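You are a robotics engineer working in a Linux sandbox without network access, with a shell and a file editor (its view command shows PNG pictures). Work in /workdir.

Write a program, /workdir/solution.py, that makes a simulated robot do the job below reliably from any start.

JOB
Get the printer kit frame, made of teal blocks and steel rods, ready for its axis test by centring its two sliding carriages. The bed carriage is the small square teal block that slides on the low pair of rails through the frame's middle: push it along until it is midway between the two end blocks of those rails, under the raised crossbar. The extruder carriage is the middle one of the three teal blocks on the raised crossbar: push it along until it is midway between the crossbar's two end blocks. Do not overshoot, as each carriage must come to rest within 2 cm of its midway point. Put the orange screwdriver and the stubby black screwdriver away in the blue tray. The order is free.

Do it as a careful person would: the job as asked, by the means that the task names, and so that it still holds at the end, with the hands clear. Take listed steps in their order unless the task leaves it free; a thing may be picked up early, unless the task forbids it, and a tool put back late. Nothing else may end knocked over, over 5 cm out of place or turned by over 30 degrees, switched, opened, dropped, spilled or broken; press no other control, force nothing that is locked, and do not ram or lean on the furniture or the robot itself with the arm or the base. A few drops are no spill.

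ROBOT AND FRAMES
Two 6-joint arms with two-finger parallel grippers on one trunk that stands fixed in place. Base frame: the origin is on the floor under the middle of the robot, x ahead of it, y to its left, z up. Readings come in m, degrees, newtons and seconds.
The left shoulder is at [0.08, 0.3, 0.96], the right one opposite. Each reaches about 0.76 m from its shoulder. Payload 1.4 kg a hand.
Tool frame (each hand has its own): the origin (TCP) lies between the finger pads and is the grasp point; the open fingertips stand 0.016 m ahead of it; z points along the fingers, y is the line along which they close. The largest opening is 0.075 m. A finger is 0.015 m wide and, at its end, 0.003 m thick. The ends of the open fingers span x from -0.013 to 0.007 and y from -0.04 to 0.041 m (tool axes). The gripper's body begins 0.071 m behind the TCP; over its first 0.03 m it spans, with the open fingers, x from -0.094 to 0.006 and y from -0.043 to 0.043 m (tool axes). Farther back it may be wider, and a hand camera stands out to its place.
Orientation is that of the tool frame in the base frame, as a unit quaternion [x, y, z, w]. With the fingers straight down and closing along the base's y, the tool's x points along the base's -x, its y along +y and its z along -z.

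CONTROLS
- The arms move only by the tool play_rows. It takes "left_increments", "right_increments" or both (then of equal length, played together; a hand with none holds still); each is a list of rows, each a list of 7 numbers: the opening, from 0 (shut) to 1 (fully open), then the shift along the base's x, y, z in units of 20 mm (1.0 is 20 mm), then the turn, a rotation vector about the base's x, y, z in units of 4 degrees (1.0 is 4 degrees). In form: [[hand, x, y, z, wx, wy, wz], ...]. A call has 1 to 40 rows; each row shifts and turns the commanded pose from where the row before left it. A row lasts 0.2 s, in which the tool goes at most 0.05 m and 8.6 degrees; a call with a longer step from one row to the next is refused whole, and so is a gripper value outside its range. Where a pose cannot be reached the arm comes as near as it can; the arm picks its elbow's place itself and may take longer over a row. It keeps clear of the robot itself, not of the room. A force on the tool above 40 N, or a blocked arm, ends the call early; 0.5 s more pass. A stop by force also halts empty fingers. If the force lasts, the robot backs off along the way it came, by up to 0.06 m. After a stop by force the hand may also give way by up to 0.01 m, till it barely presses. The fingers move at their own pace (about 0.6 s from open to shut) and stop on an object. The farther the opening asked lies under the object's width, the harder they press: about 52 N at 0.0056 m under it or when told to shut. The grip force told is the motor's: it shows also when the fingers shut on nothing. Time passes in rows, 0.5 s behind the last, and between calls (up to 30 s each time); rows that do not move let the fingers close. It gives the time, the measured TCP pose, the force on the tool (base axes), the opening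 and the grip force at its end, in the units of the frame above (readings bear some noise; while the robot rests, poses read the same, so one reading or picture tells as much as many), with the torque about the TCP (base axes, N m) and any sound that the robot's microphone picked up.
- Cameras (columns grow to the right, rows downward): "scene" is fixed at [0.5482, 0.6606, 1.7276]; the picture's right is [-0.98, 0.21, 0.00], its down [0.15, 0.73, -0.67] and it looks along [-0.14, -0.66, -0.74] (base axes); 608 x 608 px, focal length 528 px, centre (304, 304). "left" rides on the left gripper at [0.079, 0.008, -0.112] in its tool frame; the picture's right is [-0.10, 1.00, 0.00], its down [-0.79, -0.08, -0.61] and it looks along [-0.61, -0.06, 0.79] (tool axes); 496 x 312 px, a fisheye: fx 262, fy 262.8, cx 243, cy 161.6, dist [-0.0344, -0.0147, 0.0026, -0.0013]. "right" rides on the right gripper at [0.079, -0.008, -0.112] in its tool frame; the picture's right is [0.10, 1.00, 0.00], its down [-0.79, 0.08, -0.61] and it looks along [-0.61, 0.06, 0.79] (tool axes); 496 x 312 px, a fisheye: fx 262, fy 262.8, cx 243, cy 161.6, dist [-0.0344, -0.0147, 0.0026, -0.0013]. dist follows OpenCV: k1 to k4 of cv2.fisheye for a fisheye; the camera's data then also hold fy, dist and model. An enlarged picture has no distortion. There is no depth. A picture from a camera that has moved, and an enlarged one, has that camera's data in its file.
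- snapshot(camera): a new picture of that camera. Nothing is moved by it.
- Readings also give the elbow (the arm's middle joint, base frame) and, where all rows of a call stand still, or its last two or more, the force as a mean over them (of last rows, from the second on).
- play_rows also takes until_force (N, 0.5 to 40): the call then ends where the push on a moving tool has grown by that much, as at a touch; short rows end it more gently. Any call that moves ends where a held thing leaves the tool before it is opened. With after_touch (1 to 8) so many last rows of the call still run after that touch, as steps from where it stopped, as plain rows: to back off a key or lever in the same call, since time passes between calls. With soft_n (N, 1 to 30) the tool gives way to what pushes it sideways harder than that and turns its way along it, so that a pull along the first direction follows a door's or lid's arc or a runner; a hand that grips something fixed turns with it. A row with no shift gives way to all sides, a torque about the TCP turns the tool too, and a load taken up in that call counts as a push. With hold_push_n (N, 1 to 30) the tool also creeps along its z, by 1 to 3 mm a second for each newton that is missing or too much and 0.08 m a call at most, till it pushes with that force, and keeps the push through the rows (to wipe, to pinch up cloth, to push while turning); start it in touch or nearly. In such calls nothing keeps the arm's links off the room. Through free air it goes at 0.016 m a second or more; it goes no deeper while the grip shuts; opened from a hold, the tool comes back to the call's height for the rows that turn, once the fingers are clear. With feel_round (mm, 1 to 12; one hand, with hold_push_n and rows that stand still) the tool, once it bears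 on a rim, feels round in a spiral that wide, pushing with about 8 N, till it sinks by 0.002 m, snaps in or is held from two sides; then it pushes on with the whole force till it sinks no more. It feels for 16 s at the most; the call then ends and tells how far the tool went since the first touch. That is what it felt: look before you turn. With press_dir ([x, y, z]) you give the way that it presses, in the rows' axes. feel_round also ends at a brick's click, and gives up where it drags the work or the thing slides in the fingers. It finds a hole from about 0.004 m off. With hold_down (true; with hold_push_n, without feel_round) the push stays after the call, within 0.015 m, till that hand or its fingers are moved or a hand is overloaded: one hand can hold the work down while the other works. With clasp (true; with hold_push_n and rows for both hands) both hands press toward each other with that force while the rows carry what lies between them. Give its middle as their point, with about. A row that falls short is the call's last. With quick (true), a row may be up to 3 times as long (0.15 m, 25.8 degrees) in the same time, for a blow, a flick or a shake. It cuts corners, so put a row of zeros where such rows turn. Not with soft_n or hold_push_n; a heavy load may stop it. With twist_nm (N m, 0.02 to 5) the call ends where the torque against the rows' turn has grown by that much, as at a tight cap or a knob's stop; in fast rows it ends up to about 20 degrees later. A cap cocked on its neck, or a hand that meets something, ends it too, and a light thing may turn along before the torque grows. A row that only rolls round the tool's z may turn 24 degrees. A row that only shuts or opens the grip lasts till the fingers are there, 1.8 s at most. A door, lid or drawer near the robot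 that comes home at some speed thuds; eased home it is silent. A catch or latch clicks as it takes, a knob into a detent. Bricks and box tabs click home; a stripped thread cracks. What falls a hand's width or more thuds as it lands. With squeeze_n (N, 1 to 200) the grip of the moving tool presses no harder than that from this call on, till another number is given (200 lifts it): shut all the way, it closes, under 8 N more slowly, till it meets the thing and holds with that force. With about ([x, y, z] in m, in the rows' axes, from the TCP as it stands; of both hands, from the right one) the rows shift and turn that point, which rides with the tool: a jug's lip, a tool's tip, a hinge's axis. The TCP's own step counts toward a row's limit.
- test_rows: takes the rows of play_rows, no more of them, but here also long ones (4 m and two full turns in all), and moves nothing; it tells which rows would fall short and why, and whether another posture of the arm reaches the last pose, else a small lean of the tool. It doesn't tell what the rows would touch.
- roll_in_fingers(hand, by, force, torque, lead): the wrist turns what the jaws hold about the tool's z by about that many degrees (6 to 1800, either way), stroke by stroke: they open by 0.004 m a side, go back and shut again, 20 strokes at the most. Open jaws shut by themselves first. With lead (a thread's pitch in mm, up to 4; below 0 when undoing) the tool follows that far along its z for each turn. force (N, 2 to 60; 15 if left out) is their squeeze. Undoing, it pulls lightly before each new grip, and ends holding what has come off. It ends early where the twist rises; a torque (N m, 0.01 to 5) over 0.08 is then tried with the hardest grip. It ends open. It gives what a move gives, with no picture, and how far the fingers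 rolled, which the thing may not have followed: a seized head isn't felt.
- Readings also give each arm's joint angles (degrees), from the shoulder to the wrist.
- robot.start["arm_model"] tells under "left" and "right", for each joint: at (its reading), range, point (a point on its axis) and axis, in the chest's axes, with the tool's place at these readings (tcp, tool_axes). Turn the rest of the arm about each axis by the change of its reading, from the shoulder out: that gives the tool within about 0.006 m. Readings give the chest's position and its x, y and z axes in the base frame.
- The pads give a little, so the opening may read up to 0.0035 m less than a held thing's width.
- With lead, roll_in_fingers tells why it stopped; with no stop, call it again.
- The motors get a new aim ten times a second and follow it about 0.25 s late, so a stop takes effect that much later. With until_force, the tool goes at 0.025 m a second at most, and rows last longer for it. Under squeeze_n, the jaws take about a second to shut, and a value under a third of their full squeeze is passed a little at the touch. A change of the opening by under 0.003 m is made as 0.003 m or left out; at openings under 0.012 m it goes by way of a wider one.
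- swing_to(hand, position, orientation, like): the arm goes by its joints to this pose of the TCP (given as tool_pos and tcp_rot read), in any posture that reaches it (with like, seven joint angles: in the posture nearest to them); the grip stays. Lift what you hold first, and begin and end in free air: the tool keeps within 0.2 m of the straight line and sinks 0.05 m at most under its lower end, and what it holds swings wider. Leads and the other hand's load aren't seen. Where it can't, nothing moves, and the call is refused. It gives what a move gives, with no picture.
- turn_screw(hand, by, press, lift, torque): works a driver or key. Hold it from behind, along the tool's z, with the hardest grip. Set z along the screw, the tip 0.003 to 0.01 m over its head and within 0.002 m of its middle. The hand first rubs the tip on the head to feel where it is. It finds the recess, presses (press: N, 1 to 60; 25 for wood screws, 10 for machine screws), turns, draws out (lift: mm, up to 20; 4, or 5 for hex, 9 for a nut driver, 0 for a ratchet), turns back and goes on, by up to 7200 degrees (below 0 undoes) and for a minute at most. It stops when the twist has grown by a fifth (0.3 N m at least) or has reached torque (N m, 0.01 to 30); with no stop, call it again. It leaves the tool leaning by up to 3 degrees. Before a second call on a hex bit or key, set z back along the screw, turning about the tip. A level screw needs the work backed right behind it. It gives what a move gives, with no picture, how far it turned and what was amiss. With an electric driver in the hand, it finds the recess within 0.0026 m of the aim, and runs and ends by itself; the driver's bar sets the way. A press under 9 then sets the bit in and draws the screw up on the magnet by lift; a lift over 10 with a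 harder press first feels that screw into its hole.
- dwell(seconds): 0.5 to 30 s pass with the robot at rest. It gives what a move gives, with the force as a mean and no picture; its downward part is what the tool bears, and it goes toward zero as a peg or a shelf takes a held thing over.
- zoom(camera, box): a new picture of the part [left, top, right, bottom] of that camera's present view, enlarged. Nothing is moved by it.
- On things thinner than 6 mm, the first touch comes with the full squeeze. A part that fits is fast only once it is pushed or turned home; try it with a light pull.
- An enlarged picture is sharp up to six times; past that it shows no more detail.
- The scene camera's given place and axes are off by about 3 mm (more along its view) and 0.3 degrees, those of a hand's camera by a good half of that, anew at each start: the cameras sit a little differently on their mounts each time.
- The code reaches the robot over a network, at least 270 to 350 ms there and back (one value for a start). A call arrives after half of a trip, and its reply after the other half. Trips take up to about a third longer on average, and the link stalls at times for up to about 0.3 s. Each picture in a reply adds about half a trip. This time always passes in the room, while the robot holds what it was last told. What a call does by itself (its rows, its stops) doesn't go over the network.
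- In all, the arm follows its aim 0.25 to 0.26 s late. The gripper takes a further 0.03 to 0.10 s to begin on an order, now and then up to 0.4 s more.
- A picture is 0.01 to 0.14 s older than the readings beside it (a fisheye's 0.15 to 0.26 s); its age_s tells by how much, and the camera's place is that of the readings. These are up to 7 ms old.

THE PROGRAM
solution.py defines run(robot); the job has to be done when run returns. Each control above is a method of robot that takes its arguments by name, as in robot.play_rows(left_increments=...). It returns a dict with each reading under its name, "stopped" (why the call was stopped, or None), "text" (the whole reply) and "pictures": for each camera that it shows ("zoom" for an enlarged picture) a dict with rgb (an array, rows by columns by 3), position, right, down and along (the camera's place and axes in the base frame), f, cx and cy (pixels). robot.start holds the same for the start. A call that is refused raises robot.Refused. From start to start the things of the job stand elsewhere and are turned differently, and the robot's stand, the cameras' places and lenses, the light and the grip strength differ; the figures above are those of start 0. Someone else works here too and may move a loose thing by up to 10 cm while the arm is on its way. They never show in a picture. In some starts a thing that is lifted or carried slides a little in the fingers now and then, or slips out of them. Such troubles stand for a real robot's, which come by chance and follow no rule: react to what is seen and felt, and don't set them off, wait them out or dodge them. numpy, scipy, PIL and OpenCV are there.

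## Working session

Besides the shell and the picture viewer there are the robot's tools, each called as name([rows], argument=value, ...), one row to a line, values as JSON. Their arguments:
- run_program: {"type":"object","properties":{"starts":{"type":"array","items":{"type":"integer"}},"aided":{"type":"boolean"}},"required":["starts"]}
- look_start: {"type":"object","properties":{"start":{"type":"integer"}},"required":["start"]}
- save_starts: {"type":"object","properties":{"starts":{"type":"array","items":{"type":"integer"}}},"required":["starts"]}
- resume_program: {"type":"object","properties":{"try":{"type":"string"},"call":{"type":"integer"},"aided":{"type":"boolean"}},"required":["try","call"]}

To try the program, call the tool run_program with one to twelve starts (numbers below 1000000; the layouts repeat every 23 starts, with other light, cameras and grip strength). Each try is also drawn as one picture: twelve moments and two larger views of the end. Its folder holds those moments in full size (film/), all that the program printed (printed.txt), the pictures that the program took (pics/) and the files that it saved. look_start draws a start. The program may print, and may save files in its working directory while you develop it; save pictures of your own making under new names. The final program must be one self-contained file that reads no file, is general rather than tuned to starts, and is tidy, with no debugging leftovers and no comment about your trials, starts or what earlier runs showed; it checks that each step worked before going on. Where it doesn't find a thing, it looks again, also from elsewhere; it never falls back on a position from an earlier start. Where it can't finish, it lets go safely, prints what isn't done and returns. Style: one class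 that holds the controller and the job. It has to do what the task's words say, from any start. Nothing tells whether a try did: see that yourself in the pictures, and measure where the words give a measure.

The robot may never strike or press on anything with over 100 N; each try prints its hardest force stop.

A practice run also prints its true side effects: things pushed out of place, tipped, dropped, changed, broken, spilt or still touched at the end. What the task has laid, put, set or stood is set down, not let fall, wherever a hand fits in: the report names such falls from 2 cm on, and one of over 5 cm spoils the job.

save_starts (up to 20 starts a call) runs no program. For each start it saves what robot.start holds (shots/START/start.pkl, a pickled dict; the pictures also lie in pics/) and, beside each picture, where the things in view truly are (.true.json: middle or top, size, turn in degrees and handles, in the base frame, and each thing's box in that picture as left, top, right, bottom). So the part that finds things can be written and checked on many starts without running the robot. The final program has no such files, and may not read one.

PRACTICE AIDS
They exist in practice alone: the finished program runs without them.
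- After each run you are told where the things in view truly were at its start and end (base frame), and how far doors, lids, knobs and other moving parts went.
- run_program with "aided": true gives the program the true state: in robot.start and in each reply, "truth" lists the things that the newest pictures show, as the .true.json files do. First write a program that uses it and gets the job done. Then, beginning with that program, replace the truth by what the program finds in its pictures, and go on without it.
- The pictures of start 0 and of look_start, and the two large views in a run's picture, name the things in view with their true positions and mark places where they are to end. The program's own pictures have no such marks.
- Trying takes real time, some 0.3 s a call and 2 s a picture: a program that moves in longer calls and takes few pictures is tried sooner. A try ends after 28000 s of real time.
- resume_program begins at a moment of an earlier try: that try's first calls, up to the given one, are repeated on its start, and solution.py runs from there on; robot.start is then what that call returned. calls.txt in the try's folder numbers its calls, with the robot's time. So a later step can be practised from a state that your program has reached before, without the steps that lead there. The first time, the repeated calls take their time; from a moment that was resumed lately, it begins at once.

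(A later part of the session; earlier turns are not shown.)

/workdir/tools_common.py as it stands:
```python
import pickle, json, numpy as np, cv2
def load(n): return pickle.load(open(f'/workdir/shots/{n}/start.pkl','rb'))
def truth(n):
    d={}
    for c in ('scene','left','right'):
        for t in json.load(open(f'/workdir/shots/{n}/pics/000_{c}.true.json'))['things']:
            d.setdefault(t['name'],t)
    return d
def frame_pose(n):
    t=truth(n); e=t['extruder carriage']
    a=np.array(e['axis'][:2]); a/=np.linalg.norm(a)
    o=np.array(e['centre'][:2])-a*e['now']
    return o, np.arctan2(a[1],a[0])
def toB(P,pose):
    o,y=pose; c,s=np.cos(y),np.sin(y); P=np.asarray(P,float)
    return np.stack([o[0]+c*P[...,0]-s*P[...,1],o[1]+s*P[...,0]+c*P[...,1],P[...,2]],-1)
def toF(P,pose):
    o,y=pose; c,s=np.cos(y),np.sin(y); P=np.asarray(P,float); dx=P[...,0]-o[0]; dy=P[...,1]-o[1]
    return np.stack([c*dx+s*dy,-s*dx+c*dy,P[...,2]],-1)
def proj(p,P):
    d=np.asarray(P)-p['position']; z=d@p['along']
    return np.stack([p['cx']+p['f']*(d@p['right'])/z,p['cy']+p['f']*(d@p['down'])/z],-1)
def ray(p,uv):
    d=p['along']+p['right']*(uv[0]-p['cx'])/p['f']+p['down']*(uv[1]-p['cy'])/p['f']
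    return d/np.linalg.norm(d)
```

View /tmp/a.png

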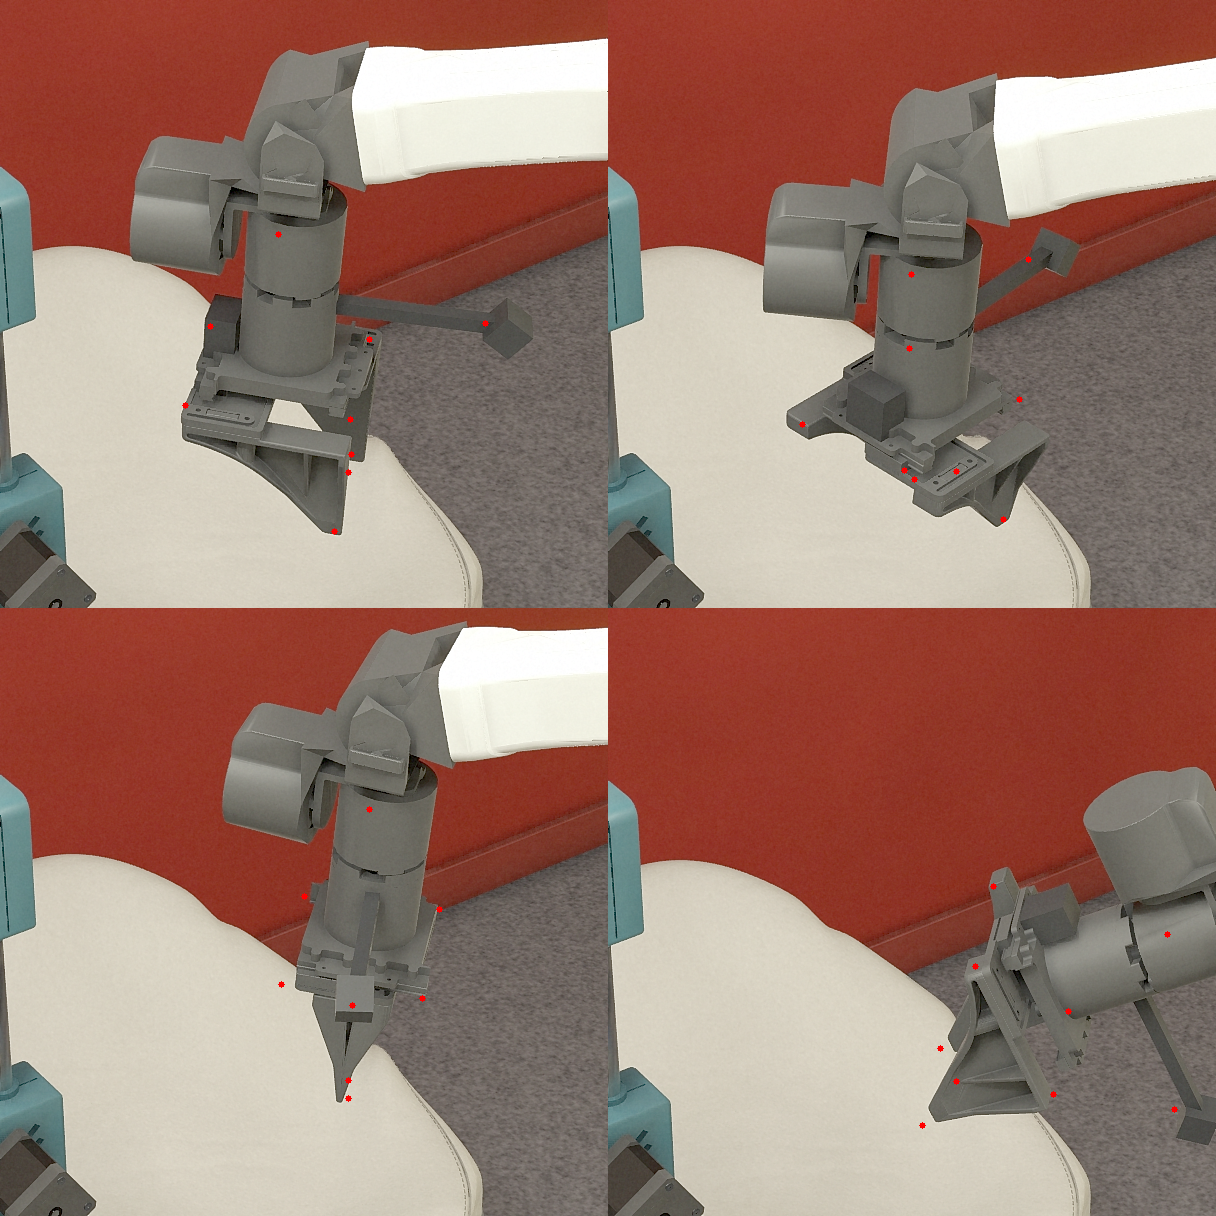

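```bash
cd /workdir; cat > /tmp/tri2.py <<'E'
import sys; sys.path.insert(0,'/workdir')
from tools_common import *
from scipy.spatial.transform import Rotation as Rot
np.set_printoptions(suppress=True,precision=4,linewidth=150)
V={n:pickle.load(open(f'/workdir/big{n}.pkl','rb')) for n in (17,22,16)}
names,X,D=pickle.load(open('fit.pkl','rb')); D=dict(zip((17,22,16),D[-3:]))
def line(n,uv):
    if n==17: uv=(uv[0]/1.5,uv[1]/1.5+150)
    p=V[n]; pose=frame_pose(n)
    o=toF(p['position'],pose); d=toF(p['position']+ray(p,uv),pose)-o
    return o+D[n][3:], Rot.from_rotvec(D[n][:3]).apply(d)
def tri(obs):
    A=np.zeros((3,3)); b=np.zeros(3); L=[]
    for n,uv in obs.items():
        o,d=line(n,uv); M=np.eye(3)-np.outer(d,d); A+=M; b+=M@o; L.append((M,o))
    x=np.linalg.solve(A,b)
    return x.round(4),round(max(float(np.linalg.norm(M@(x-o))) for M,o in L),4)
def onz(n,uv,z):
    o,d=line(n,uv); return o+d*(z-o[2])/d[2]
for k,o in {
'bed s1':{17:(562,688),16:(293,909)},'bed s2':{17:(647,739),16:(381,882),22:(740,750)},
'end s1':{17:(565,842),16:(434,947)},'end s2':{17:(659,904),16:(526,916),22:(696,625)},
'far s':{17:(555,400),22:(957,1142)},
'ex front':{17:(457,424),16:(191,703)},
'ex topscrew':{17:(408,372),16:(140,687),22:(985,592)},
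'ex motor':{17:(408,528),16:(238,781)},'ex motor top':{17:(410,487),16:(238,745)},'ex motor +u':{17:(363,525),16:(214,802)},
'gantry motor':{17:(896,495),16:(437,594)},
'near end s':{17:(830,410),16:(365,577)},
'far end s1':{17:(183,440),16:(17,845)},'far end s2':{17:(302,497),16:(113,855)},
'top bolt':{17:(898,55),16:(308,321),22:(507,470)},
'rod tip':{17:(1043,864),16:(599,773),22:(408,717)},
'rod at bedF':{17:(548,889),16:(444,992)},
'top rod in':{17:(872,131),16:(345,352),22:(537,436)},
'orange tip':{17:(1017,772),22:(431,893),16:(486,798)},
'orange end':{17:(1031,910),22:(420,777)},
'black tip':{17:(1000,630),22:(443,1038)},
'bundle end':{17:(425,745),22:(958,885),16:(190,1065)},
'bundle top':{17:(590,608),22:(812,795),16:(275,855)},
'tension':{17:(634,960),16:(549,959)},
'lead':{17:(908,620),16:(438,720)},
}.items(): print(k,*tri(o))
print('rod far tip',onz(17,(143,906),.803))
print('table edge',onz(17,(1045,500),.74),onz(17,(1135,1100),.74),onz(22,(352,600),.74),onz(22,(388,1200),.74))
print('side rod',onz(22,(557,985),.79),onz(22,(588,1150),.79),onz(16,(415,797),.79),onz(16,(518,812),.79),onz(17,(903,700),.79),onz(17,(918,800),.79))
for z in (.88,.9):
  print('platform',z,toB(onz(16,(542,660),z),frame_pose(16)),toB(onz(16,(623,568),z),frame_pose(16)),toB(onz(22,(563,285),z),frame_pose(22)),toB(onz(22,(190,590),z),frame_pose(22)),'mast',toB(onz(16,(976,645),z),frame_pose(16)),toB(onz(22,(92,428),z),frame_pose(22)))
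E
python3 /tmp/tri2.py
python3 -c "
import cv2,numpy as np
b=cv2.imread('/tmp/big22.png'); a=cv2.rotate(b[760:1050,380:480],cv2.ROTATE_90_COUNTERCLOCKWISE)
cv2.imwrite('/tmp/a.png',cv2.resize(a,None,fx=4,fy=4,interpolation=cv2.INTER_CUBIC))"
```

```text
bed s1 [0.0317 0.0307 0.8351] 0.0001
bed s2 [-0.0251  0.0788  0.8341] 0.0008
end s1 [0.0262 0.16   0.835 ] 0.0002
end s2 [-0.0333  0.2123  0.835 ] 0.0005
far s [ 0.0447 -0.255   0.8338] 0.0001
ex front [0.0724 0.0049 1.0532] 0.0011
ex topscrew [ 0.0989 -0.0131  1.079 ] 0.0002
ex motor [0.1027 0.0623 1.0221] 0.0001
ex motor top [0.097  0.0609 1.0507] 0.0028
ex motor +u [0.1291 0.0618 1.0238] 0.0015
gantry motor [-0.1906  0.0559  1.0247] 0.0003
near end s [-0.1535  0.0068  1.0503] 0.0005
far end s1 [0.237  0.0061 1.0501] 0.0001
far end s2 [0.175  0.0095 0.9979] 0.0024
top bolt [-0.201  -0.0564  1.2578] 0.0019
rod tip [-0.2755  0.1755  0.8052] 0.0007
rod at bedF [0.0398 0.1741 0.8051] 0.0001
top rod in [-0.1821 -0.0105  1.2408] 0.0017
orange tip [-0.2719  0.0477  0.7414] 0.0016
orange end [-0.2714  0.1643  0.741 ] 0.0002
black tip [-0.2726 -0.0821  0.7473] 0.0001
bundle end [ 0.1362 -0.007   0.743 ] 0.003
bundle top [ 0.01   -0.      0.8709] 0.0053
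tension [-0.016   0.2396  0.8142] 0.0006
lead [-0.1983  0.0382  0.8859] 0.005
rod far tip [0.2959 0.1688 0.803 ]
table edge [-0.3194 -0.2207  0.74  ] [-0.3225  0.3136  0.74  ] [-0.3171  0.3792  0.74  ] [-0.3199 -0.194   0.74  ]
side rod [-0.1882 -0.0772  0.79  ] [-0.1844 -0.2035  0.79  ] [-0.1886  0.0141  0.79  ] [-0.2056  0.1193  0.79  ] [-0.196   0.0172  0.79  ] [-0.2005  0.1054  0.79  ]
platform 0.88 [ 0.211  -0.4092  0.88  ] [-0.0206 -0.41    0.88  ] [0.1923 0.3967 0.88  ] [ 0.2051 -0.1119  0.88  ] mast [0.0088 0.0049 0.88  ] [-0.0117 -0.0214  0.88  ]
platform 0.9 [ 0.2413 -0.3945  0.9   ] [ 0.0169 -0.3953  0.9   ] [0.2099 0.3741 0.9   ] [ 0.2225 -0.1237  0.9   ] mast [0.0453 0.0068 0.9   ] [ 0.0102 -0.0352  0.9   ]
```

View /tmp/a.png

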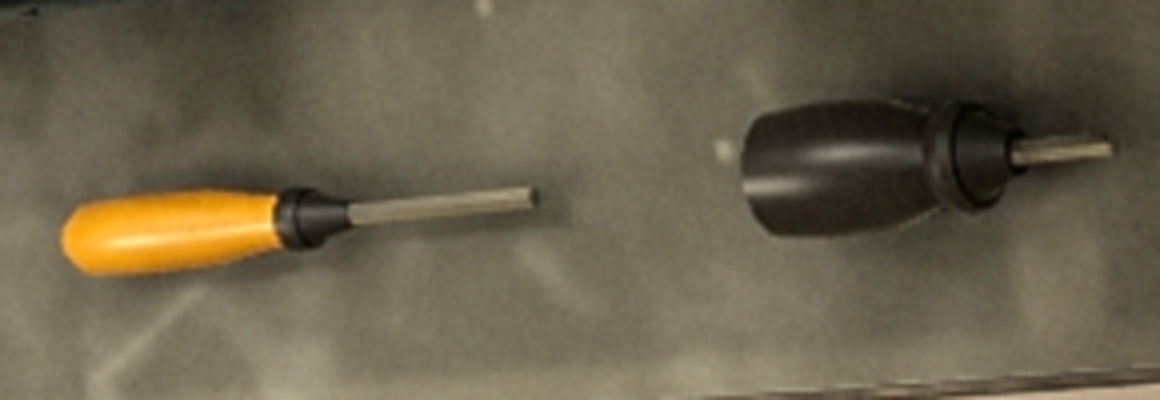

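```bash
cd /workdir; mkdir -p src; cat > src/00_head.py <<'E'
"""Centre the two carriages of the printer kit frame and put two screwdrivers in the blue tray.

The kit's parts are known by shape only; where they stand is fitted to the camera pictures.
Lengths are in metres and angles in radians unless a name says otherwise.
"""
import itertools

import cv2
import numpy as np
from scipy import ndimage
from scipy.spatial.transform import Rotation

TABLE = 0.74
UP = np.array([0.0, 0.0, 1.0])
SIDES = ("left", "right")

# A box is (middle x, y, z, half size x, y, z, turn about z).  The frame's own x runs along the
# crossbar and its y points to the side with the motors.  Carriages are listed at their midway points.
BLOCKS = np.array([
    [0.0069, -0.0202, 0.8240, 0.0366, 0.0366, 0.0131, 0.052],   # bed carriage
    [0.0109, -0.0135, 1.0280, 0.0363, 0.0215, 0.0340, 0.0],     # extruder carriage
    [-0.0037, 0.1860, 0.8166, 0.0383, 0.0391, 0.0196, 0.052],   # ends of the bed rails
    [0.0175, -0.2265, 0.8166, 0.0383, 0.0391, 0.0196, 0.052],
    [-0.1850, -0.0135, 1.0235, 0.0425, 0.0212, 0.0351, 0.0],    # ends of the crossbar
    [0.2068, -0.0135, 1.0235, 0.0425, 0.0212, 0.0351, 0.0],
    [-0.2026, -0.0355, 1.2080, 0.0175, 0.0377, 0.0389, 0.0],    # tops of the uprights
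    [0.2361, -0.0335, 1.2080, 0.0175, 0.0377, 0.0389, 0.0],
    [-0.2009, -0.0330, 0.8130, 0.0171, 0.0393, 0.0377, 0.0],    # bottoms of the uprights
    [0.2380, -0.0330, 0.8130, 0.0171, 0.0393, 0.0377, 0.0],
    [-0.2067, 0.1649, 0.7770, 0.0180, 0.0379, 0.0400, 0.0],     # feet
    [0.2375, 0.1526, 0.7770, 0.0180, 0.0379, 0.0400, 0.03],
    [-0.1830, -0.2590, 0.7770, 0.0180, 0.0379, 0.0400, 0.0],
    [0.2590, -0.2530, 0.7770, 0.0180, 0.0379, 0.0400, 0.03],
])
FITTINGS = np.array([
    [0.0125, 0.0345, 1.0230, 0.0280, 0.0275, 0.0290, 0.0],      # extruder motor
    [0.0109, -0.0135, 1.0700, 0.0050, 0.0050, 0.0100, 0.0],     # extruder screw
    [-0.1900, 0.0320, 1.0245, 0.0280, 0.0245, 0.0280, 0.0],     # crossbar motor
    [-0.0040, 0.1950, 0.7780, 0.0280, 0.0280, 0.0200, 0.052],   # bed motor
    [-0.1730, -0.0330, 0.8100, 0.0120, 0.0220, 0.0220, 0.0],    # motors of the uprights
    [0.1980, -0.0330, 0.8100, 0.0230, 0.0220, 0.0220, 0.0],
    [-0.2010, -0.0335, 1.0300, 0.0070, 0.0270, 0.2300, 0.0],    # uprights
    [0.2370, -0.0335, 1.0300, 0.0070, 0.0270, 0.2300, 0.0],
    [-0.2010, -0.0540, 1.0235, 0.0120, 0.0150, 0.0300, 0.0],    # their sleeves
    [0.2370, -0.0540, 1.0235, 0.0120, 0.0150, 0.0300, 0.0],
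    [0.0170, -0.0110, 1.2380, 0.2200, 0.0060, 0.0060, 0.0],     # top rod
    [0.0110, -0.0135, 1.0235, 0.1600, 0.0060, 0.0260, 0.0],     # crossbar
    [0.0069, -0.0202, 0.8190, 0.0260, 0.1700, 0.0060, 0.052],   # bed rails
    [-0.0060, 0.2330, 0.8160, 0.0150, 0.0100, 0.0050, 0.052],   # belt screws
    [0.0100, 0.1725, 0.8060, 0.2860, 0.0045, 0.0045, -0.011],   # cross rods
    [0.0380, -0.2400, 0.8060, 0.2400, 0.0060, 0.0045, 0.0],
    [-0.1950, -0.0450, 0.7920, 0.0060, 0.1800, 0.0060, 0.056],  # side rods
    [0.2460, -0.0450, 0.7920, 0.0060, 0.1800, 0.0060, 0.056],
    [-0.1900, 0.0350, 0.9100, 0.0100, 0.0150, 0.0900, 0.0],     # hanging motor lead
])
CARRIAGES = {
    "bed carriage": dict(index=0, rides=[0], axis=np.array([-0.052, 0.9986, 0.0]), travel=0.125),
    "extruder carriage": dict(index=1, rides=[1, len(BLOCKS), len(BLOCKS) + 1], axis=np.array([1.0, 0.0, 0.0]),
                              travel=0.11),
}
ROUNDING = 0.004

# The robot's own stand: the plate that bears the arms, its column and the mast.
STAND = np.array([
    [0.07, 0.0, 0.84, 0.12, 0.41, 0.03, 0.0],
    [0.0, 0.0, 0.40, 0.08, 0.08, 0.41, 0.0],
    [0.0, 0.0, 1.25, 0.04, 0.04, 0.38, 0.0],
])
E
cat > src/10_geometry.py <<'E'


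class Unfinished(Exception):
    """A step of the job could not be done."""


class PrinterKitJob:
    """The controller for both arms, the picture fitting and the job itself."""

    def __init__(self, robot):
        self.robot = robot
        self.state = dict(robot.start)
        self.random = np.random.default_rng(0)
        self.arms = {side: self.arm_geometry(side) for side in SIDES}
        self.home = {side: self.joints(side) for side in SIDES}
        self.grip = {side: 1.0 for side in SIDES}
        self.shift = {side: np.zeros(3) for side in SIDES}    # true TCP less the one that is read
        self.twist = {side: np.eye(3) for side in SIDES}      # true tool axes from those that are read
        self.frame = None                                     # x, y and turn of the printer frame
        self.slid = np.zeros(2)                               # each carriage's way from its midway point

    # ---------------------------------------------------------------- geometry

    @staticmethod
    def turn(axis, angle):
        """Rotation matrices about one axis, for one angle or many."""
        return Rotation.from_rotvec(np.multiply.outer(angle, axis)).as_matrix()

    @staticmethod
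    def unit(vectors):
        return vectors / np.maximum(np.linalg.norm(vectors, axis=-1, keepdims=True), 1e-9)

    @staticmethod
    def spin(points, angle):
        """Points turned about the z axis."""
        x, y, z = np.moveaxis(np.asarray(points, float), -1, 0)
        c, s = np.cos(angle), np.sin(angle)
        return np.stack(np.broadcast_arrays(c * x - s * y, s * x + c * y, z), -1)

    def placed(self, points, pose):
        """Points of a thing that stands at pose (x, y, turn)."""
        return self.spin(points, pose[2]) + [pose[0], pose[1], 0.0]

    def frame_boxes(self, frame=None, slid=None):
        """The frame's blocks, then its fittings, in the base's axes."""
        frame = self.frame if frame is None else frame
        slid = self.slid if slid is None else slid
        boxes = np.vstack([BLOCKS, FITTINGS])
        for carriage in CARRIAGES.values():
            boxes[carriage["rides"], :3] += slid[carriage["index"]] * carriage["axis"]
        boxes[:, :3] = self.placed(boxes[:, :3], frame)
        boxes[:, 6] += frame[2]
        return boxes

    @staticmethod
    def box_distance(points, boxes):
        """Signed distance from each point to the nearest box."""
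        x, y, z = np.moveaxis(points, -1, 0)
        nearest = np.full(x.shape, np.inf)
        for cx, cy, cz, hx, hy, hz, angle in boxes:
            c, s = np.cos(angle), np.sin(angle)
            dx, dy = x - cx, y - cy
            a, b, h = np.abs(c * dx + s * dy) - hx, np.abs(c * dy - s * dx) - hy, np.abs(z - cz) - hz
            outside = np.sqrt(np.maximum(a, 0) ** 2 + np.maximum(b, 0) ** 2 + np.maximum(h, 0) ** 2)
            nearest = np.minimum(nearest, outside + np.minimum(np.maximum(np.maximum(a, b), h), 0))
        return nearest

    def ray_entry(self, eye, points, boxes):
        """Where the ray to each point enters each box, as a part of its length (inf for a miss)."""
        start = self.spin(eye - boxes[:, :3], -boxes[:, 6])
        way = self.spin((points - eye)[:, None], -boxes[:, 6])
        way[np.abs(way) < 1e-9] = 1e-9
        low, high = (-boxes[:, 3:6] - start) / way, (boxes[:, 3:6] - start) / way
        enter, leave = np.minimum(low, high).max(-1), np.maximum(low, high).min(-1)
        return np.where((enter < leave) & (leave > 0), enter, np.inf)
E
cat > src/20_arm.py <<'E'

    # ---------------------------------------------------------------- the arms' shape and reach

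    def arm_geometry(self, side):
        """Link lengths and joint limits of one arm, with both arms' angles counted the same way."""
        model = self.robot.start["arm_model"][side]
        base, shoulder, _, elbow, wrist, tilt, roll = np.array(model["point"])
        axes = np.array(model["tool_axes"]).T
        centre = roll + axes[:, 2] * ((tilt - roll) @ axes[:, 2])
        sense = np.sign(model["axis"][0][2])
        signs, zero = np.array([sense, 1, 1, 1, sense, sense]), np.array([0, 0, 0, 0, 90.0, 0])
        limits = np.delete(model["range"], 2, axis=0) - zero[:, None]
        forearm = wrist - elbow
        return dict(
            base=np.array([base[0], base[1], shoulder[2]]) + self.robot.start["chest position"],
            lead=np.linalg.norm((shoulder - base)[:2]), upper=np.linalg.norm(elbow - shoulder),
            fore=np.linalg.norm(forearm), link=np.linalg.norm(centre - wrist),
            crank=np.radians(model["at"][1] + model["at"][3]) - np.arctan2(np.hypot(*forearm[:2]), forearm[2]),
            tcp=axes.T @ (model["tcp"] - centre), signs=signs, zero=zero,
            limits=np.sort(np.radians(limits * signs[:, None]), axis=1))

    def joints(self, side):
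        arm = self.arms[side]
        return np.radians((np.delete(self.state[side + "_joint angles"], 2) - arm["zero"]) * arm["signs"])

    def skeleton(self, side, q):
        """Shoulder, elbow, wrist and wrist centre, the wrist's axes and the tool's pose for rows of joints."""
        arm = self.arms[side]
        x_axis, y_axis = np.eye(3)[:2]
        heading = self.turn(UP, q[:, 0])
        out = heading[:, :, 0]

        def link(length, pitch):
            return length * (np.sin(pitch)[:, None] * out + np.cos(pitch)[:, None] * UP)

        pitch = q[:, 1:4].sum(1)
        shoulder = arm["base"] + arm["lead"] * out
        elbow = shoulder + link(arm["upper"], q[:, 1])
        wrist = elbow + link(arm["fore"], q[:, 1] + q[:, 2] - arm["crank"])
        centre = wrist + link(arm["link"], pitch)
        wrist_axes = heading @ self.turn(y_axis, pitch)
        axes = wrist_axes @ self.turn(x_axis, q[:, 4]) @ self.turn(UP, q[:, 5])
        return dict(shoulder=shoulder, elbow=elbow, wrist=wrist, centre=centre, wrist_axes=wrist_axes,
                    fore_axes=heading @ self.turn(y_axis, q[:, 1] + q[:, 2]),
                    tcp=centre + axes @ arm["tcp"], axes=axes)

    def solve(self, side, tcp, axes):
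        """Joints for tool poses, and how far each set keeps from limits and full stretch (below 0: out of reach)."""
        arm = self.arms[side]
        tcp, axes = np.reshape(tcp, (-1, 3)), np.reshape(axes, (-1, 3, 3))
        centre = tcp - axes @ arm["tcp"] - arm["base"]
        heading = np.arctan2(centre[:, 1], centre[:, 0])
        local = self.turn(UP, -heading) @ axes
        pitch = np.arctan2(local[:, 0, 2], local[:, 2, 2]) % (2 * np.pi)
        tilt = -np.arcsin(np.clip(local[:, 1, 2], -1, 1))
        roll = np.arctan2(local[:, 1, 0], local[:, 1, 1])
        radius = np.hypot(centre[:, 0], centre[:, 1])
        out = radius - arm["lead"] - arm["link"] * np.sin(pitch)
        up = centre[:, 2] - arm["link"] * np.cos(pitch)
        cosine = (out ** 2 + up ** 2 - arm["upper"] ** 2 - arm["fore"] ** 2) / (2 * arm["upper"] * arm["fore"])
        bend = np.arccos(np.clip(cosine, -1, 1))
        lift = np.arctan2(out, up) - np.arctan2(arm["fore"] * np.sin(bend), arm["upper"] + arm["fore"] * np.cos(bend))
        q = np.stack([heading, lift, bend + arm["crank"], pitch - lift - bend - arm["crank"], tilt, roll], 1)
        slack = np.minimum(q - arm["limits"][:, 0], arm["limits"][:, 1] - q).min(1)
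        return q, np.minimum.reduce([slack, bend - 0.35, 4 * (radius - 0.08), 1.3 - np.abs(tilt)])

    @staticmethod
    def hand_balls(grip):
        """Balls (x, y, z, radius) that cover the hand in the tool's axes, the fingers' lower halves first."""
        half = 0.0375 * grip
        low = [(-0.007, 0.0015, 0.011, 0.005), (0.002, 0.0015, 0.011, 0.005), (-0.013, 0.003, -0.002, 0.007),
               (0.0, 0.003, -0.002, 0.007), (-0.020, 0.005, -0.018, 0.009), (-0.002, 0.005, -0.018, 0.009)]
        high = [(-0.030, 0.007, -0.036, 0.011), (-0.004, 0.008, -0.036, 0.011), (-0.055, 0.009, -0.055, 0.013),
                (-0.030, 0.011, -0.058, 0.014), (-0.006, 0.011, -0.058, 0.014), (-0.084, 0.008, -0.068, 0.012)]
        balls = [(x, sign * (half + y), z, r) for x, y, z, r in low + high for sign in (-1, 1)]
        balls += [(x, y, -0.086, 0.018) for x in (-0.078, -0.055, -0.032, -0.010) for y in (-0.028, 0.0, 0.028)]
        balls += [(-0.044, 0.0, z, 0.031) for z in (-0.115, -0.14, -0.165, -0.19)]
        balls += [(x, 0.0, -0.135 + 0.1 * x, 0.012) for x in (0.0, 0.02, 0.04, 0.06)]
        return np.array(balls + [(-0.085, 0.0, -0.108, 0.016), (0.089, 0.0, -0.123, 0.022)])

    def arm_balls(self, side, q, grip, load=None):
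        """Middles and radii of balls that cover the hand, what it holds and the arm; the upper arm's come last."""
        part = self.skeleton(side, q)
        hand = self.hand_balls(grip) if load is None else np.vstack([self.hand_balls(grip), load])
        middles = [part["tcp"][:, None] + hand[:, :3] @ part["axes"].transpose(0, 2, 1)]
        back = part["fore_axes"][:, :, 0]
        links = [(part["centre"] - 0.072 * part["wrist_axes"][:, :, 0], 0.038),
                 ((part["centre"] + part["wrist"]) / 2 - 0.04 * part["wrist_axes"][:, :, 0], 0.03),
                 (part["wrist"], 0.042)]
        knee = part["elbow"] - 0.06 * back + 0.04 * part["fore_axes"][:, :, 2]
        links += [(part["wrist"] + t * (knee - part["wrist"]), 0.036) for t in np.linspace(0.17, 1, 6)]
        links += [(part["elbow"] + t * (part["shoulder"] - part["elbow"]), 0.042) for t in np.linspace(0, 1.2, 7)]
        middles.append(np.stack([middle for middle, _ in links], 1))
        return np.concatenate(middles, 1), np.r_[hand[:, 3], [radius for _, radius in links]], len(hand)
E
cat > src/40_vision.py <<'E'

    # ---------------------------------------------------------------- cameras

    @staticmethod
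    def camera(picture):
        """A picture with its camera's place and lens."""
        return dict(rgb=picture["rgb"], eye=np.array(picture["position"], float),
                    axes=np.array([picture[name] for name in ("right", "down", "along")], float).T,
                    focal=np.array([picture["f"], picture.get("fy", picture["f"])]),
                    middle=np.array([picture["cx"], picture["cy"]]),
                    dist=picture["dist"] if picture.get("model") == "fisheye" else None)

    @staticmethod
    def project(view, points):
        """Pixel positions of points; those behind the camera land far outside the picture."""
        local = (points - view["eye"]) @ view["axes"]
        flat = local[..., :2] / np.maximum(local[..., 2:], 1e-4)
        if view["dist"] is not None:
            radius = np.maximum(np.linalg.norm(flat, axis=-1, keepdims=True), 1e-9)
            angle = np.arctan(radius)
            bent = angle * np.polyval(np.r_[view["dist"][::-1], 1.0], angle ** 2)
            flat = flat * np.where(angle < 1.25, bent / radius, 1e3)
        return view["middle"] + view["focal"] * flat

    @staticmethod
    def sample(image, pixels, outside=np.nan):
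        """A one-channel image's values at pixel positions."""
        return ndimage.map_coordinates(image, [pixels[..., 1] - 0.5, pixels[..., 0] - 0.5], order=1, cval=outside)

    def top_view(self, view, image, height, corner, shape, cell):
        """The image as it falls on a level plane: a grid from corner on, rows along x (nan where unseen)."""
        x, y = np.meshgrid(*[corner[i] + cell * np.arange(shape[i]) for i in (0, 1)], indexing="ij")
        return self.sample(image, self.project(view, np.stack([x, y, np.full(x.shape, height)], -1)))

    def nudged(self, view, change, pivot):
        """The view with its camera turned about pivot by change[:3] and shifted by change[3:]."""
        rotation = Rotation.from_rotvec(change[:3]).as_matrix()
        return dict(view, axes=rotation @ view["axes"], eye=pivot + rotation @ (view["eye"] - pivot) + change[3:])

    @staticmethod
    def colour(rgb, name):
        """How surely each pixel has the named colour, from 0 to 1."""
        red, green, blue = np.moveaxis(rgb.astype(np.float32), -1, 0)
        if name == "teal":
            lead = green - red - np.maximum(0, np.abs(blue - green) - 0.5 * (green - red))
            return np.clip(lead / (green + red + 20) / 0.25, 0, 1)
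        if name == "blue":
            return np.clip(np.minimum(blue - red, 3.5 * (blue - green) - 0.5 * (blue - red)) / (blue + red + 20) / 0.25, 0, 1)
        lead = np.minimum.reduce([red - blue, 4 * (green - blue) - 0.6 * (red - blue), 5 * (red - green)])
        return np.clip((lead / (red + blue + 40) - 0.25) / 0.2, 0, 1)

    # ---------------------------------------------------------------- fitting outlines

    def box_outline(self, boxes, eye):
        """Points on the outlines of rounded boxes: each one's box, its place in that box and the outward normal."""
        owners, places, normals = [], [], []
        for index, box in enumerate(boxes):
            seen_from, core = self.spin(eye - box[:3], -box[6]), box[3:6] - ROUNDING
            for along, first, second in itertools.product(range(3), (-1, 1), (-1, 1)):
                across = [(along + 1) % 3, (along + 2) % 3]
                corner = core[across] * (first, second)
                sight = seen_from[across] - corner
                outward = self.unit(np.array([-sight[1], sight[0]]))
                outward *= 1 if outward[0] * first > 0 else -1
                if outward[1] * second < 0:
                    continue
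                for step in np.linspace(-1, 1, int(core[along] / 0.004) + 1):
                    place, normal = np.zeros(3), np.zeros(3)
                    place[along] = step * (core[along] - 0.004)
                    place[across], normal[across] = corner + ROUNDING * outward, outward
                    owners.append(index)
                    places.append(place)
                    normals.append(normal)
        return np.array(owners), np.array(places), np.array(normals)

    def on_boxes(self, boxes, owners, places):
        return boxes[owners, :3] + self.spin(places, boxes[owners, 6])

    def find_edges(self, image, pixels, outward, reach):
        """Where the image falls from 1 to 0 along each outward line (pixels per metre), and whether it does."""
        blur = max(0.002, 1.5 / np.median(np.linalg.norm(outward, axis=1)))
        steps = np.arange(-int(4 * reach / blur) - 4, int(4 * reach / blur) + 5) * blur / 4
        profile = self.sample(image, pixels[:, None] + outward[:, None] * steps[:, None])
        fall = np.nan_to_num(ndimage.correlate1d(profile, np.r_[np.ones(4), 0, -np.ones(4)] / 4, axis=1))[:, 4:-4]
        steps = steps[4:-4]
        best = (np.minimum(fall, 0.6) + 0.5 * fall - 0.5 * (steps / reach) ** 2).argmax(1)
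        found = (fall[np.arange(len(best)), best] > 0.45) & (best > 0) & (best < len(steps) - 1)
        return pixels + outward * steps[best, None], found

    def fit_outline(self, image, outline, spread, reaches, start=None):
        """Fit unknowns with the given spreads so that an outline meets the edges of the image.

        outline(unknowns) picks the points in sight and returns a function that gives their pixels
        for any unknowns, pushed outward by a given length.  The result holds the unknowns, their
        remaining spreads, the number of points that met an edge and the number that should have.
        """
        unknowns = np.zeros(len(spread)) if start is None else np.array(start, float)
        left, met, due = np.array(spread, float), 0, 0
        for reach in reaches:
            draw = outline(unknowns)
            pixels = draw(unknowns, 0.0)
            due = len(pixels)
            if due < 8:
                return unknowns, left, 0, due
            outward = (draw(unknowns, 0.001) - pixels) * 1000
            edges, found = self.find_edges(image, pixels, outward, reach)
            across = outward / (outward ** 2).sum(1, keepdims=True)
            slopes = np.stack([((draw(unknowns + step, 0.0) - pixels) * across).sum(1) / 1e-4
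                               for step in np.eye(len(spread)) * 1e-4], 1)
            gaps, change = ((edges - pixels) * across).sum(1), np.zeros(len(spread))
            noise = max(0.0015, reach / 4)
            for _ in range(6):
                weights = found / (1 + ((gaps - slopes @ change) / noise) ** 2) ** 2 / (2 * noise) ** 2
                normal = slopes.T @ (slopes * weights[:, None]) + np.diag(1 / np.square(spread))
                change = np.linalg.solve(normal, slopes.T @ (weights * gaps) - unknowns / np.square(spread))
            unknowns = unknowns + change
            left = np.sqrt(np.diag(np.linalg.inv(normal)))
            met = int((found & (np.abs(gaps - slopes @ change) < 0.002)).sum())
        return unknowns, left, met, due

    def in_sight(self, view, points, boxes):
        """Which points lie in the picture with neither one of the boxes nor an arm in front of them."""
        pixels = self.project(view, points)
        seen = ((pixels > 4) & (pixels < np.array(view["rgb"].shape[1::-1]) - 4)).all(1)
        seen &= self.ray_entry(view["eye"], points, boxes).min(1) > 0.98
        sight = points - view["eye"]
        for middle, radius in zip(*view["arms"]):
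            part = np.clip(sight @ (middle - view["eye"]) / (sight ** 2).sum(1), 0, 1)
            seen &= np.linalg.norm(view["eye"] + part[:, None] * sight - middle, axis=1) > radius
        return seen

    def fit_frame(self, view, frame, slid, spread, reaches, start=None):
        """Fit the teal blocks to a view.  Unknowns: frame pose (3), carriages (2), camera turn and shift (6)."""
        def scene(unknowns):
            moved = self.nudged(view, unknowns[5:], view["pivot"])
            return moved, self.frame_boxes(frame + unknowns[:3], slid + unknowns[3:5])

        def outline(unknowns):
            moved, boxes = scene(unknowns)
            owners, places, normals = self.box_outline(boxes[:len(BLOCKS)], moved["eye"])
            points = self.on_boxes(boxes, owners, places + 0.003 * normals)
            keep = self.in_sight(moved, points, boxes)
            keep &= np.isinf(self.ray_entry(moved["eye"], points, boxes[:len(BLOCKS)])).all(1)

            def draw(trial, push):
                tried, tried_boxes = scene(trial)
                return self.project(tried, self.on_boxes(tried_boxes, owners[keep], (places + push * normals)[keep]))
            return draw

        return self.fit_outline(self.colour(view["rgb"], "teal"), outline, spread, reaches, start)

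    # ---------------------------------------------------------------- finding the frame

    def frame_guesses(self, view):
        """Frame poses at which the fixed blocks fall on teal pixels, best first."""
        cell, corner, size, pad = 0.01, np.array([-0.2, -1.0]), (140, 200), 40
        teal = cv2.GaussianBlur(self.colour(view["rgb"], "teal"), (0, 0), view["focal"][0] / 200)
        layers = [np.nan_to_num(self.top_view(view, teal - 0.25, block[2], corner - pad * cell,
                                              np.add(size, 2 * pad), cell)) for block in BLOCKS[2:]]
        angles = np.radians(np.arange(0, 360, 3))
        scores = np.zeros((len(angles),) + size)
        for score, angle in zip(scores, angles):
            for layer, (i, j, _) in zip(layers, np.round(self.spin(BLOCKS[2:, :3], angle) / cell).astype(int) + pad):
                score += layer[i:i + size[0], j:j + size[1]]
        peaks = np.argwhere((scores == ndimage.maximum_filter(scores, 7, mode="wrap")) & (scores > 0.6 * scores.max()))
        peaks = sorted(peaks, key=lambda peak: -scores[tuple(peak)])[:5]
        return [np.r_[corner + cell * peak[1:], angles[peak[0]]] for peak in peaks]

    def carriage_guesses(self, view, frame):
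        """For each carriage, the place on its rails where its outline best parts teal from other colours."""
        teal, guesses = self.colour(view["rgb"], "teal"), np.zeros(2)
        for carriage in CARRIAGES.values():
            ways, scores = np.arange(-carriage["travel"], carriage["travel"], 0.004), []
            for way in ways:
                boxes = self.frame_boxes(frame, np.full(2, way))
                own = boxes[[carriage["index"]]]
                owners, places, normals = self.box_outline(own, view["eye"])
                inside, outside = (self.on_boxes(own, owners, places + push * normals) for push in (-0.005, 0.005))
                free = np.isinf(self.ray_entry(view["eye"], inside, boxes[2:len(BLOCKS)])).all(1)
                inside, outside = (self.sample(teal, self.project(view, points), 0) for points in (inside, outside))
                scores.append(((inside - outside) * free).mean())
            guesses[carriage["index"]] = ways[np.argmax(scores)]
        return guesses

    def locate_frame(self, view):
        """Search a view for the frame: its pose, its carriages, the camera's error and how many points agree."""
        spread = np.r_[0.03, 0.03, 0.1, 0.02, 0.02, view["spread"]]
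        best = None
        for guess in self.frame_guesses(view):
            slid = self.carriage_guesses(view, guess)
            unknowns, left, met, due = self.fit_frame(view, guess, slid, spread, (0.025, 0.018, 0.012, 0.008, 0.005, 0.004))
            if best is None or met - 0.3 * due > best["score"]:
                best = dict(frame=guess + unknowns[:3], slid=slid + unknowns[3:5], error=unknowns[5:],
                            left=left, met=met, due=due, score=met - 0.3 * due)
        return best
E
cat > build.sh <<'E'
#!/bin/bash
# core.py = all parts; solution.py = core + optional dev tail
cd /workdir; cat src/[0-8]*.py > core.py
if [ -n "$1" ]; then cat core.py "$@" > solution.py; else cat core.py src/99_tail.py > solution.py; fi
E
chmod +x build.sh; cat src/[0-8]*.py > core.py
cat > t_frame.py <<'E'
import sys,time
from tools_common import *
from core import *
np.set_printoptions(suppress=True,precision=4,linewidth=170)
class R: pass
for n in map(int,sys.argv[1:]) if sys.argv[1:] else range(40):
    r=R(); r.start=load(n); J=PrinterKitJob(r)
    v=J.camera(r.start['pictures']['scene']); b=[J.arm_balls(s,J.joints(s)[None],1) for s in SIDES]
    v.update(pivot=v['eye'],spread=np.r_[[.004]*3,[.003]*3],arms=(np.vstack([x[0][0] for x in b]),np.r_[b[0][1],b[1][1]]))
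    t=time.time(); f=J.locate_frame(v); o,y=frame_pose(n)
    print(n,((f['frame'][:2]-o)*1000).round(),round((np.degrees(f['frame'][2]-y)+180)%360-180,1),(f['slid']*1000).round(1),f['met'],f['due'],end=' |\n' if n%2 else ' | ')
print(time.time()-t)
for s in SIDES:
    k=J.skeleton(s,J.joints(s)[None]); print(k['tcp'],r.start[s+'_tool_pos'],J.solve(s,k['tcp'],k['axes'])[0]-J.joints(s), Rotation.from_matrix(k['axes'][0]).as_quat(), r.start[s+'_tcp_rot'])
print(J.arms['left'])
E
python3 t_frame.py
```

```text
0 [-3.  0.] 0.0 [75.9 87.7] 139 350 | 1 [ 2. -3.] -0.1 [76.7 88.3] 91 243 |
2 [-2.  2.] -0.4 [75.3 88.3] 252 395 | 3 [-3. -2.] 0.0 [74.2 74.1] 153 269 |
4 [-4.  0.] 0.3 [76.8 87.8] 149 339 | 5 [390. 285.] -100.2 [ -53. -110.] 7 148 |
6 [ 1. -2.] 0.4 [76.4 89.5] 182 349 | 7 [ 2. -4.] -0.3 [75.9 87.4] 193 386 |
8 [ 1. -0.] -0.3 [77.7 88.2] 210 405 | 9 [-2.  6.] 0.1 [73.9 88.4] 183 398 |
10 [315. 294.] -0.1 [ 119. -110.] 1 103 | 11 [392. 497.] -116.0 [-113. -110.] 6 89 |
12 [-2.  3.] -0.1 [74.9 87.7] 166 269 | 13 [ 6. -3.] 0.0 [77.7 87.8] 199 379 |
14 [5. 7.] -0.0 [75.7 87.6] 214 387 | 15 [ 6. -7.] -0.3 [74.6 89.8] 209 403 |
16 [-3.  4.] -0.2 [75.1 87.7] 174 289 | 17 [ 3. -3.] 0.5 [76.9 89.9] 206 445 |
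18 [ 4. -2.] 0.5 [77.  87.9] 147 265 | 19 [ 2. -6.] -0.4 [76.2 88.1] 234 486 |
20 [-3.  6.] 0.1 [75.5 88.7] 144 267 | 21 [ 6. -3.] 0.5 [77.4 89.3] 175 454 |
22 [264. 357.] 15.3 [ 123. -110.] 4 102 | 23 [-5. -4.] -0.0 [76.7 87.2] 232 443 |
24 [1. 5.] 0.1 [76.7 87.6] 187 287 | 25 [-4. -1.] 0.1 [75.6 89.8] 195 372 |
26 [1. 3.] 0.2 [77.7 88.8] 118 349 | 27 [4. 0.] -0.1 [75.5 88.6] 216 444 |
28 [2. 4.] -0.0 [50.9 86.9] 103 311 | 29 [0. 2.] 0.0 [75.7 88.4] 170 301 |
30 [-4. -1.] 0.2 [76.3 88.7] 260 463 | 31 [ 5. -1.] -0.0 [73.2 87.3] 113 386 |
32 [2. 1.] 0.3 [75.5 88.2] 201 345 | 33 [ 1. -2.] 0.0 [75.8 87.4] 154 245 |
34 [-4.  0.] 0.1 [35.  89.5] 93 287 | 35 [-4. -3.] 0.1 [75.4 87.9] 187 380 |
36 [ 0. -6.] -0.3 [77.3 86.9] 146 367 | 37 [ 7. -4.] 0.1 [76.5 87.8] 141 346 |
38 [-3.  1.] 0.2 [74.1 87.7] 101 414 | 39 [5. 1.] 0.0 [78.5 87.2] 202 376 |
0.4788956642150879
[[0.3951 0.2991 0.8916]] [0.3945, 0.2991, 0.8911] [[ 0. -0. -0.  0. -0.  0.]] [ 0.0044  1.     -0.     -0.0044] [0.004, 1.0, 0.0, -0.005]
[[ 0.1907 -0.6276  0.8903]] [0.1903, -0.6275, 0.8904] [[0. 0. 0. 0. 0. 0.]] [ 0.      0.9999 -0.0112  0.0031] [0.0, 1.0, -0.011, 0.003]
{'base': array([0.0601, 0.3   , 0.96  ]), 'lead': np.float64(0.020000249998437525), 'upper': np.float64(0.26403592558589445), 'fore': np.float64(0.252228309275545), 'link': np.float64(0.07398050509089836), 'crank': np.float64(0.24001991315176574), 'tcp': array([0.044 , 0.    , 0.1663]), 'signs': array([-1.,  1.,  1.,  1., -1., -1.]), 'zero': array([ 0.,  0.,  0.,  0., 90.,  0.]), 'limits': array([[-3.0194,  2.5831],
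       [-1.5359,  2.0595],
       [ 0.0349,  3.0543],
       [-1.5359,  1.5359],
       [-1.5359,  1.5359],
       [-2.0595,  2.0595]])}
```

```bash
cd /workdir; cat > /tmp/col.py <<'E'
import sys; sys.path.insert(0,'/workdir')
from tools_common import *
from core import *
class R: pass
ims=[]
for n in range(40):
    r=R(); r.start=load(n); J=PrinterKitJob(r); o,y=frame_pose(n); t=truth(n)
    v=J.camera(r.start['pictures']['scene']); b=J.frame_boxes(np.r_[o,y],np.array([.075,.089]))
    def cols(P,v=v):
        q=J.project(v,P).astype(int); ok=((q>=0)&(q<v['rgb'].shape[1::-1])).all(1); return v['rgb'][q[ok,1],q[ok,0]]
    c=cols((b[:14,None,:3]+np.random.uniform(-.012,.012,(1,30,3))).reshape(-1,3)); c=c[c[:,1]>c[:,0]]
    tr=cols(np.array(t['finished parts tray']['centre'])+np.random.uniform(-.04,.04,(100,3))*[1,1,0]); tr=tr[tr[:,2].astype(int)>tr[:,0]+15]
    tb=cols(toB(np.c_[np.random.uniform(-.3,.2,200),np.random.uniform(-.1,.4,200),np.full(200,.74)],(o,y)))
    org=cols(toB(np.c_[np.random.uniform(-.279,-.265,200),np.random.uniform(.12,.155,200),np.full(200,.75)],(o,y))); org=org[org[:,0].astype(int)>org[:,2]+70]
    m=lambda a: np.median(a,0).astype(int).tolist() if len(a) else None
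    if n in (0,2,3,5,8,10,11,12,15,16,22,26,28,31,34,37,38): print(n,'teal',m(c),'tray',m(tr),'table',m(tb),'orange',m(org))
    if n in (5,10,22): ims.append(np.dstack([J.colour(v['rgb'],k)*255 for k in ('blue','teal','orange')]).astype(np.uint8))
cv2.imwrite('/tmp/a.png',cv2.resize(np.hstack(ims),None,fx=.7,fy=.7,interpolation=cv2.INTER_AREA))
E
python3 /tmp/col.py
```

```text
0 teal [55, 74, 72] tray [61, 80, 103] table [91, 86, 74] orange [233, 159, 58]
2 teal [54, 82, 80] tray [77, 114, 146] table [118, 115, 95] orange [239, 173, 67]
3 teal [49, 80, 84] tray [48, 82, 112] table [86, 90, 82] orange None
5 teal [47, 60, 56] tray [69, 94, 118] table [87, 83, 71] orange [248, 187, 77]
8 teal [51, 76, 71] tray [60, 82, 98] table [106, 98, 79] orange [255, 255, 249]
10 teal [45, 55, 53] tray [80, 116, 146] table [101, 91, 77] orange [254, 206, 93]
11 teal [38, 49, 50] tray [69, 102, 134] table [92, 94, 80] orange [232, 166, 52]
12 teal [50, 82, 81] tray [77, 119, 157] table [96, 97, 85] orange [255, 255, 255]
15 teal [65, 99, 96] tray [102, 138, 170] table [122, 117, 100] orange [255, 207, 99]
16 teal [49, 72, 68] tray [58, 95, 125] table [97, 97, 81] orange None
22 teal [31, 41, 39] tray [62, 88, 110] table [84, 82, 69] orange [233, 160, 49]
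26 teal [70, 96, 91] tray [65, 84, 101] table [114, 107, 86] orange [248, 175, 65]
28 teal [58, 81, 77] tray [58, 82, 102] table [96, 90, 76] orange [255, 255, 242]
31 teal [48, 70, 67] tray [49, 74, 94] table [98, 89, 72] orange None
34 teal [50, 73, 71] tray [73, 91, 112] table [95, 86, 75] orange [248, 240, 227]
37 teal [63, 92, 84] tray [82, 125, 153] table [119, 121, 99] orange [238, 226, 208]
38 teal [63, 82, 79] tray [71, 98, 127] table [99, 92, 78] orange [219, 158, 65]
```

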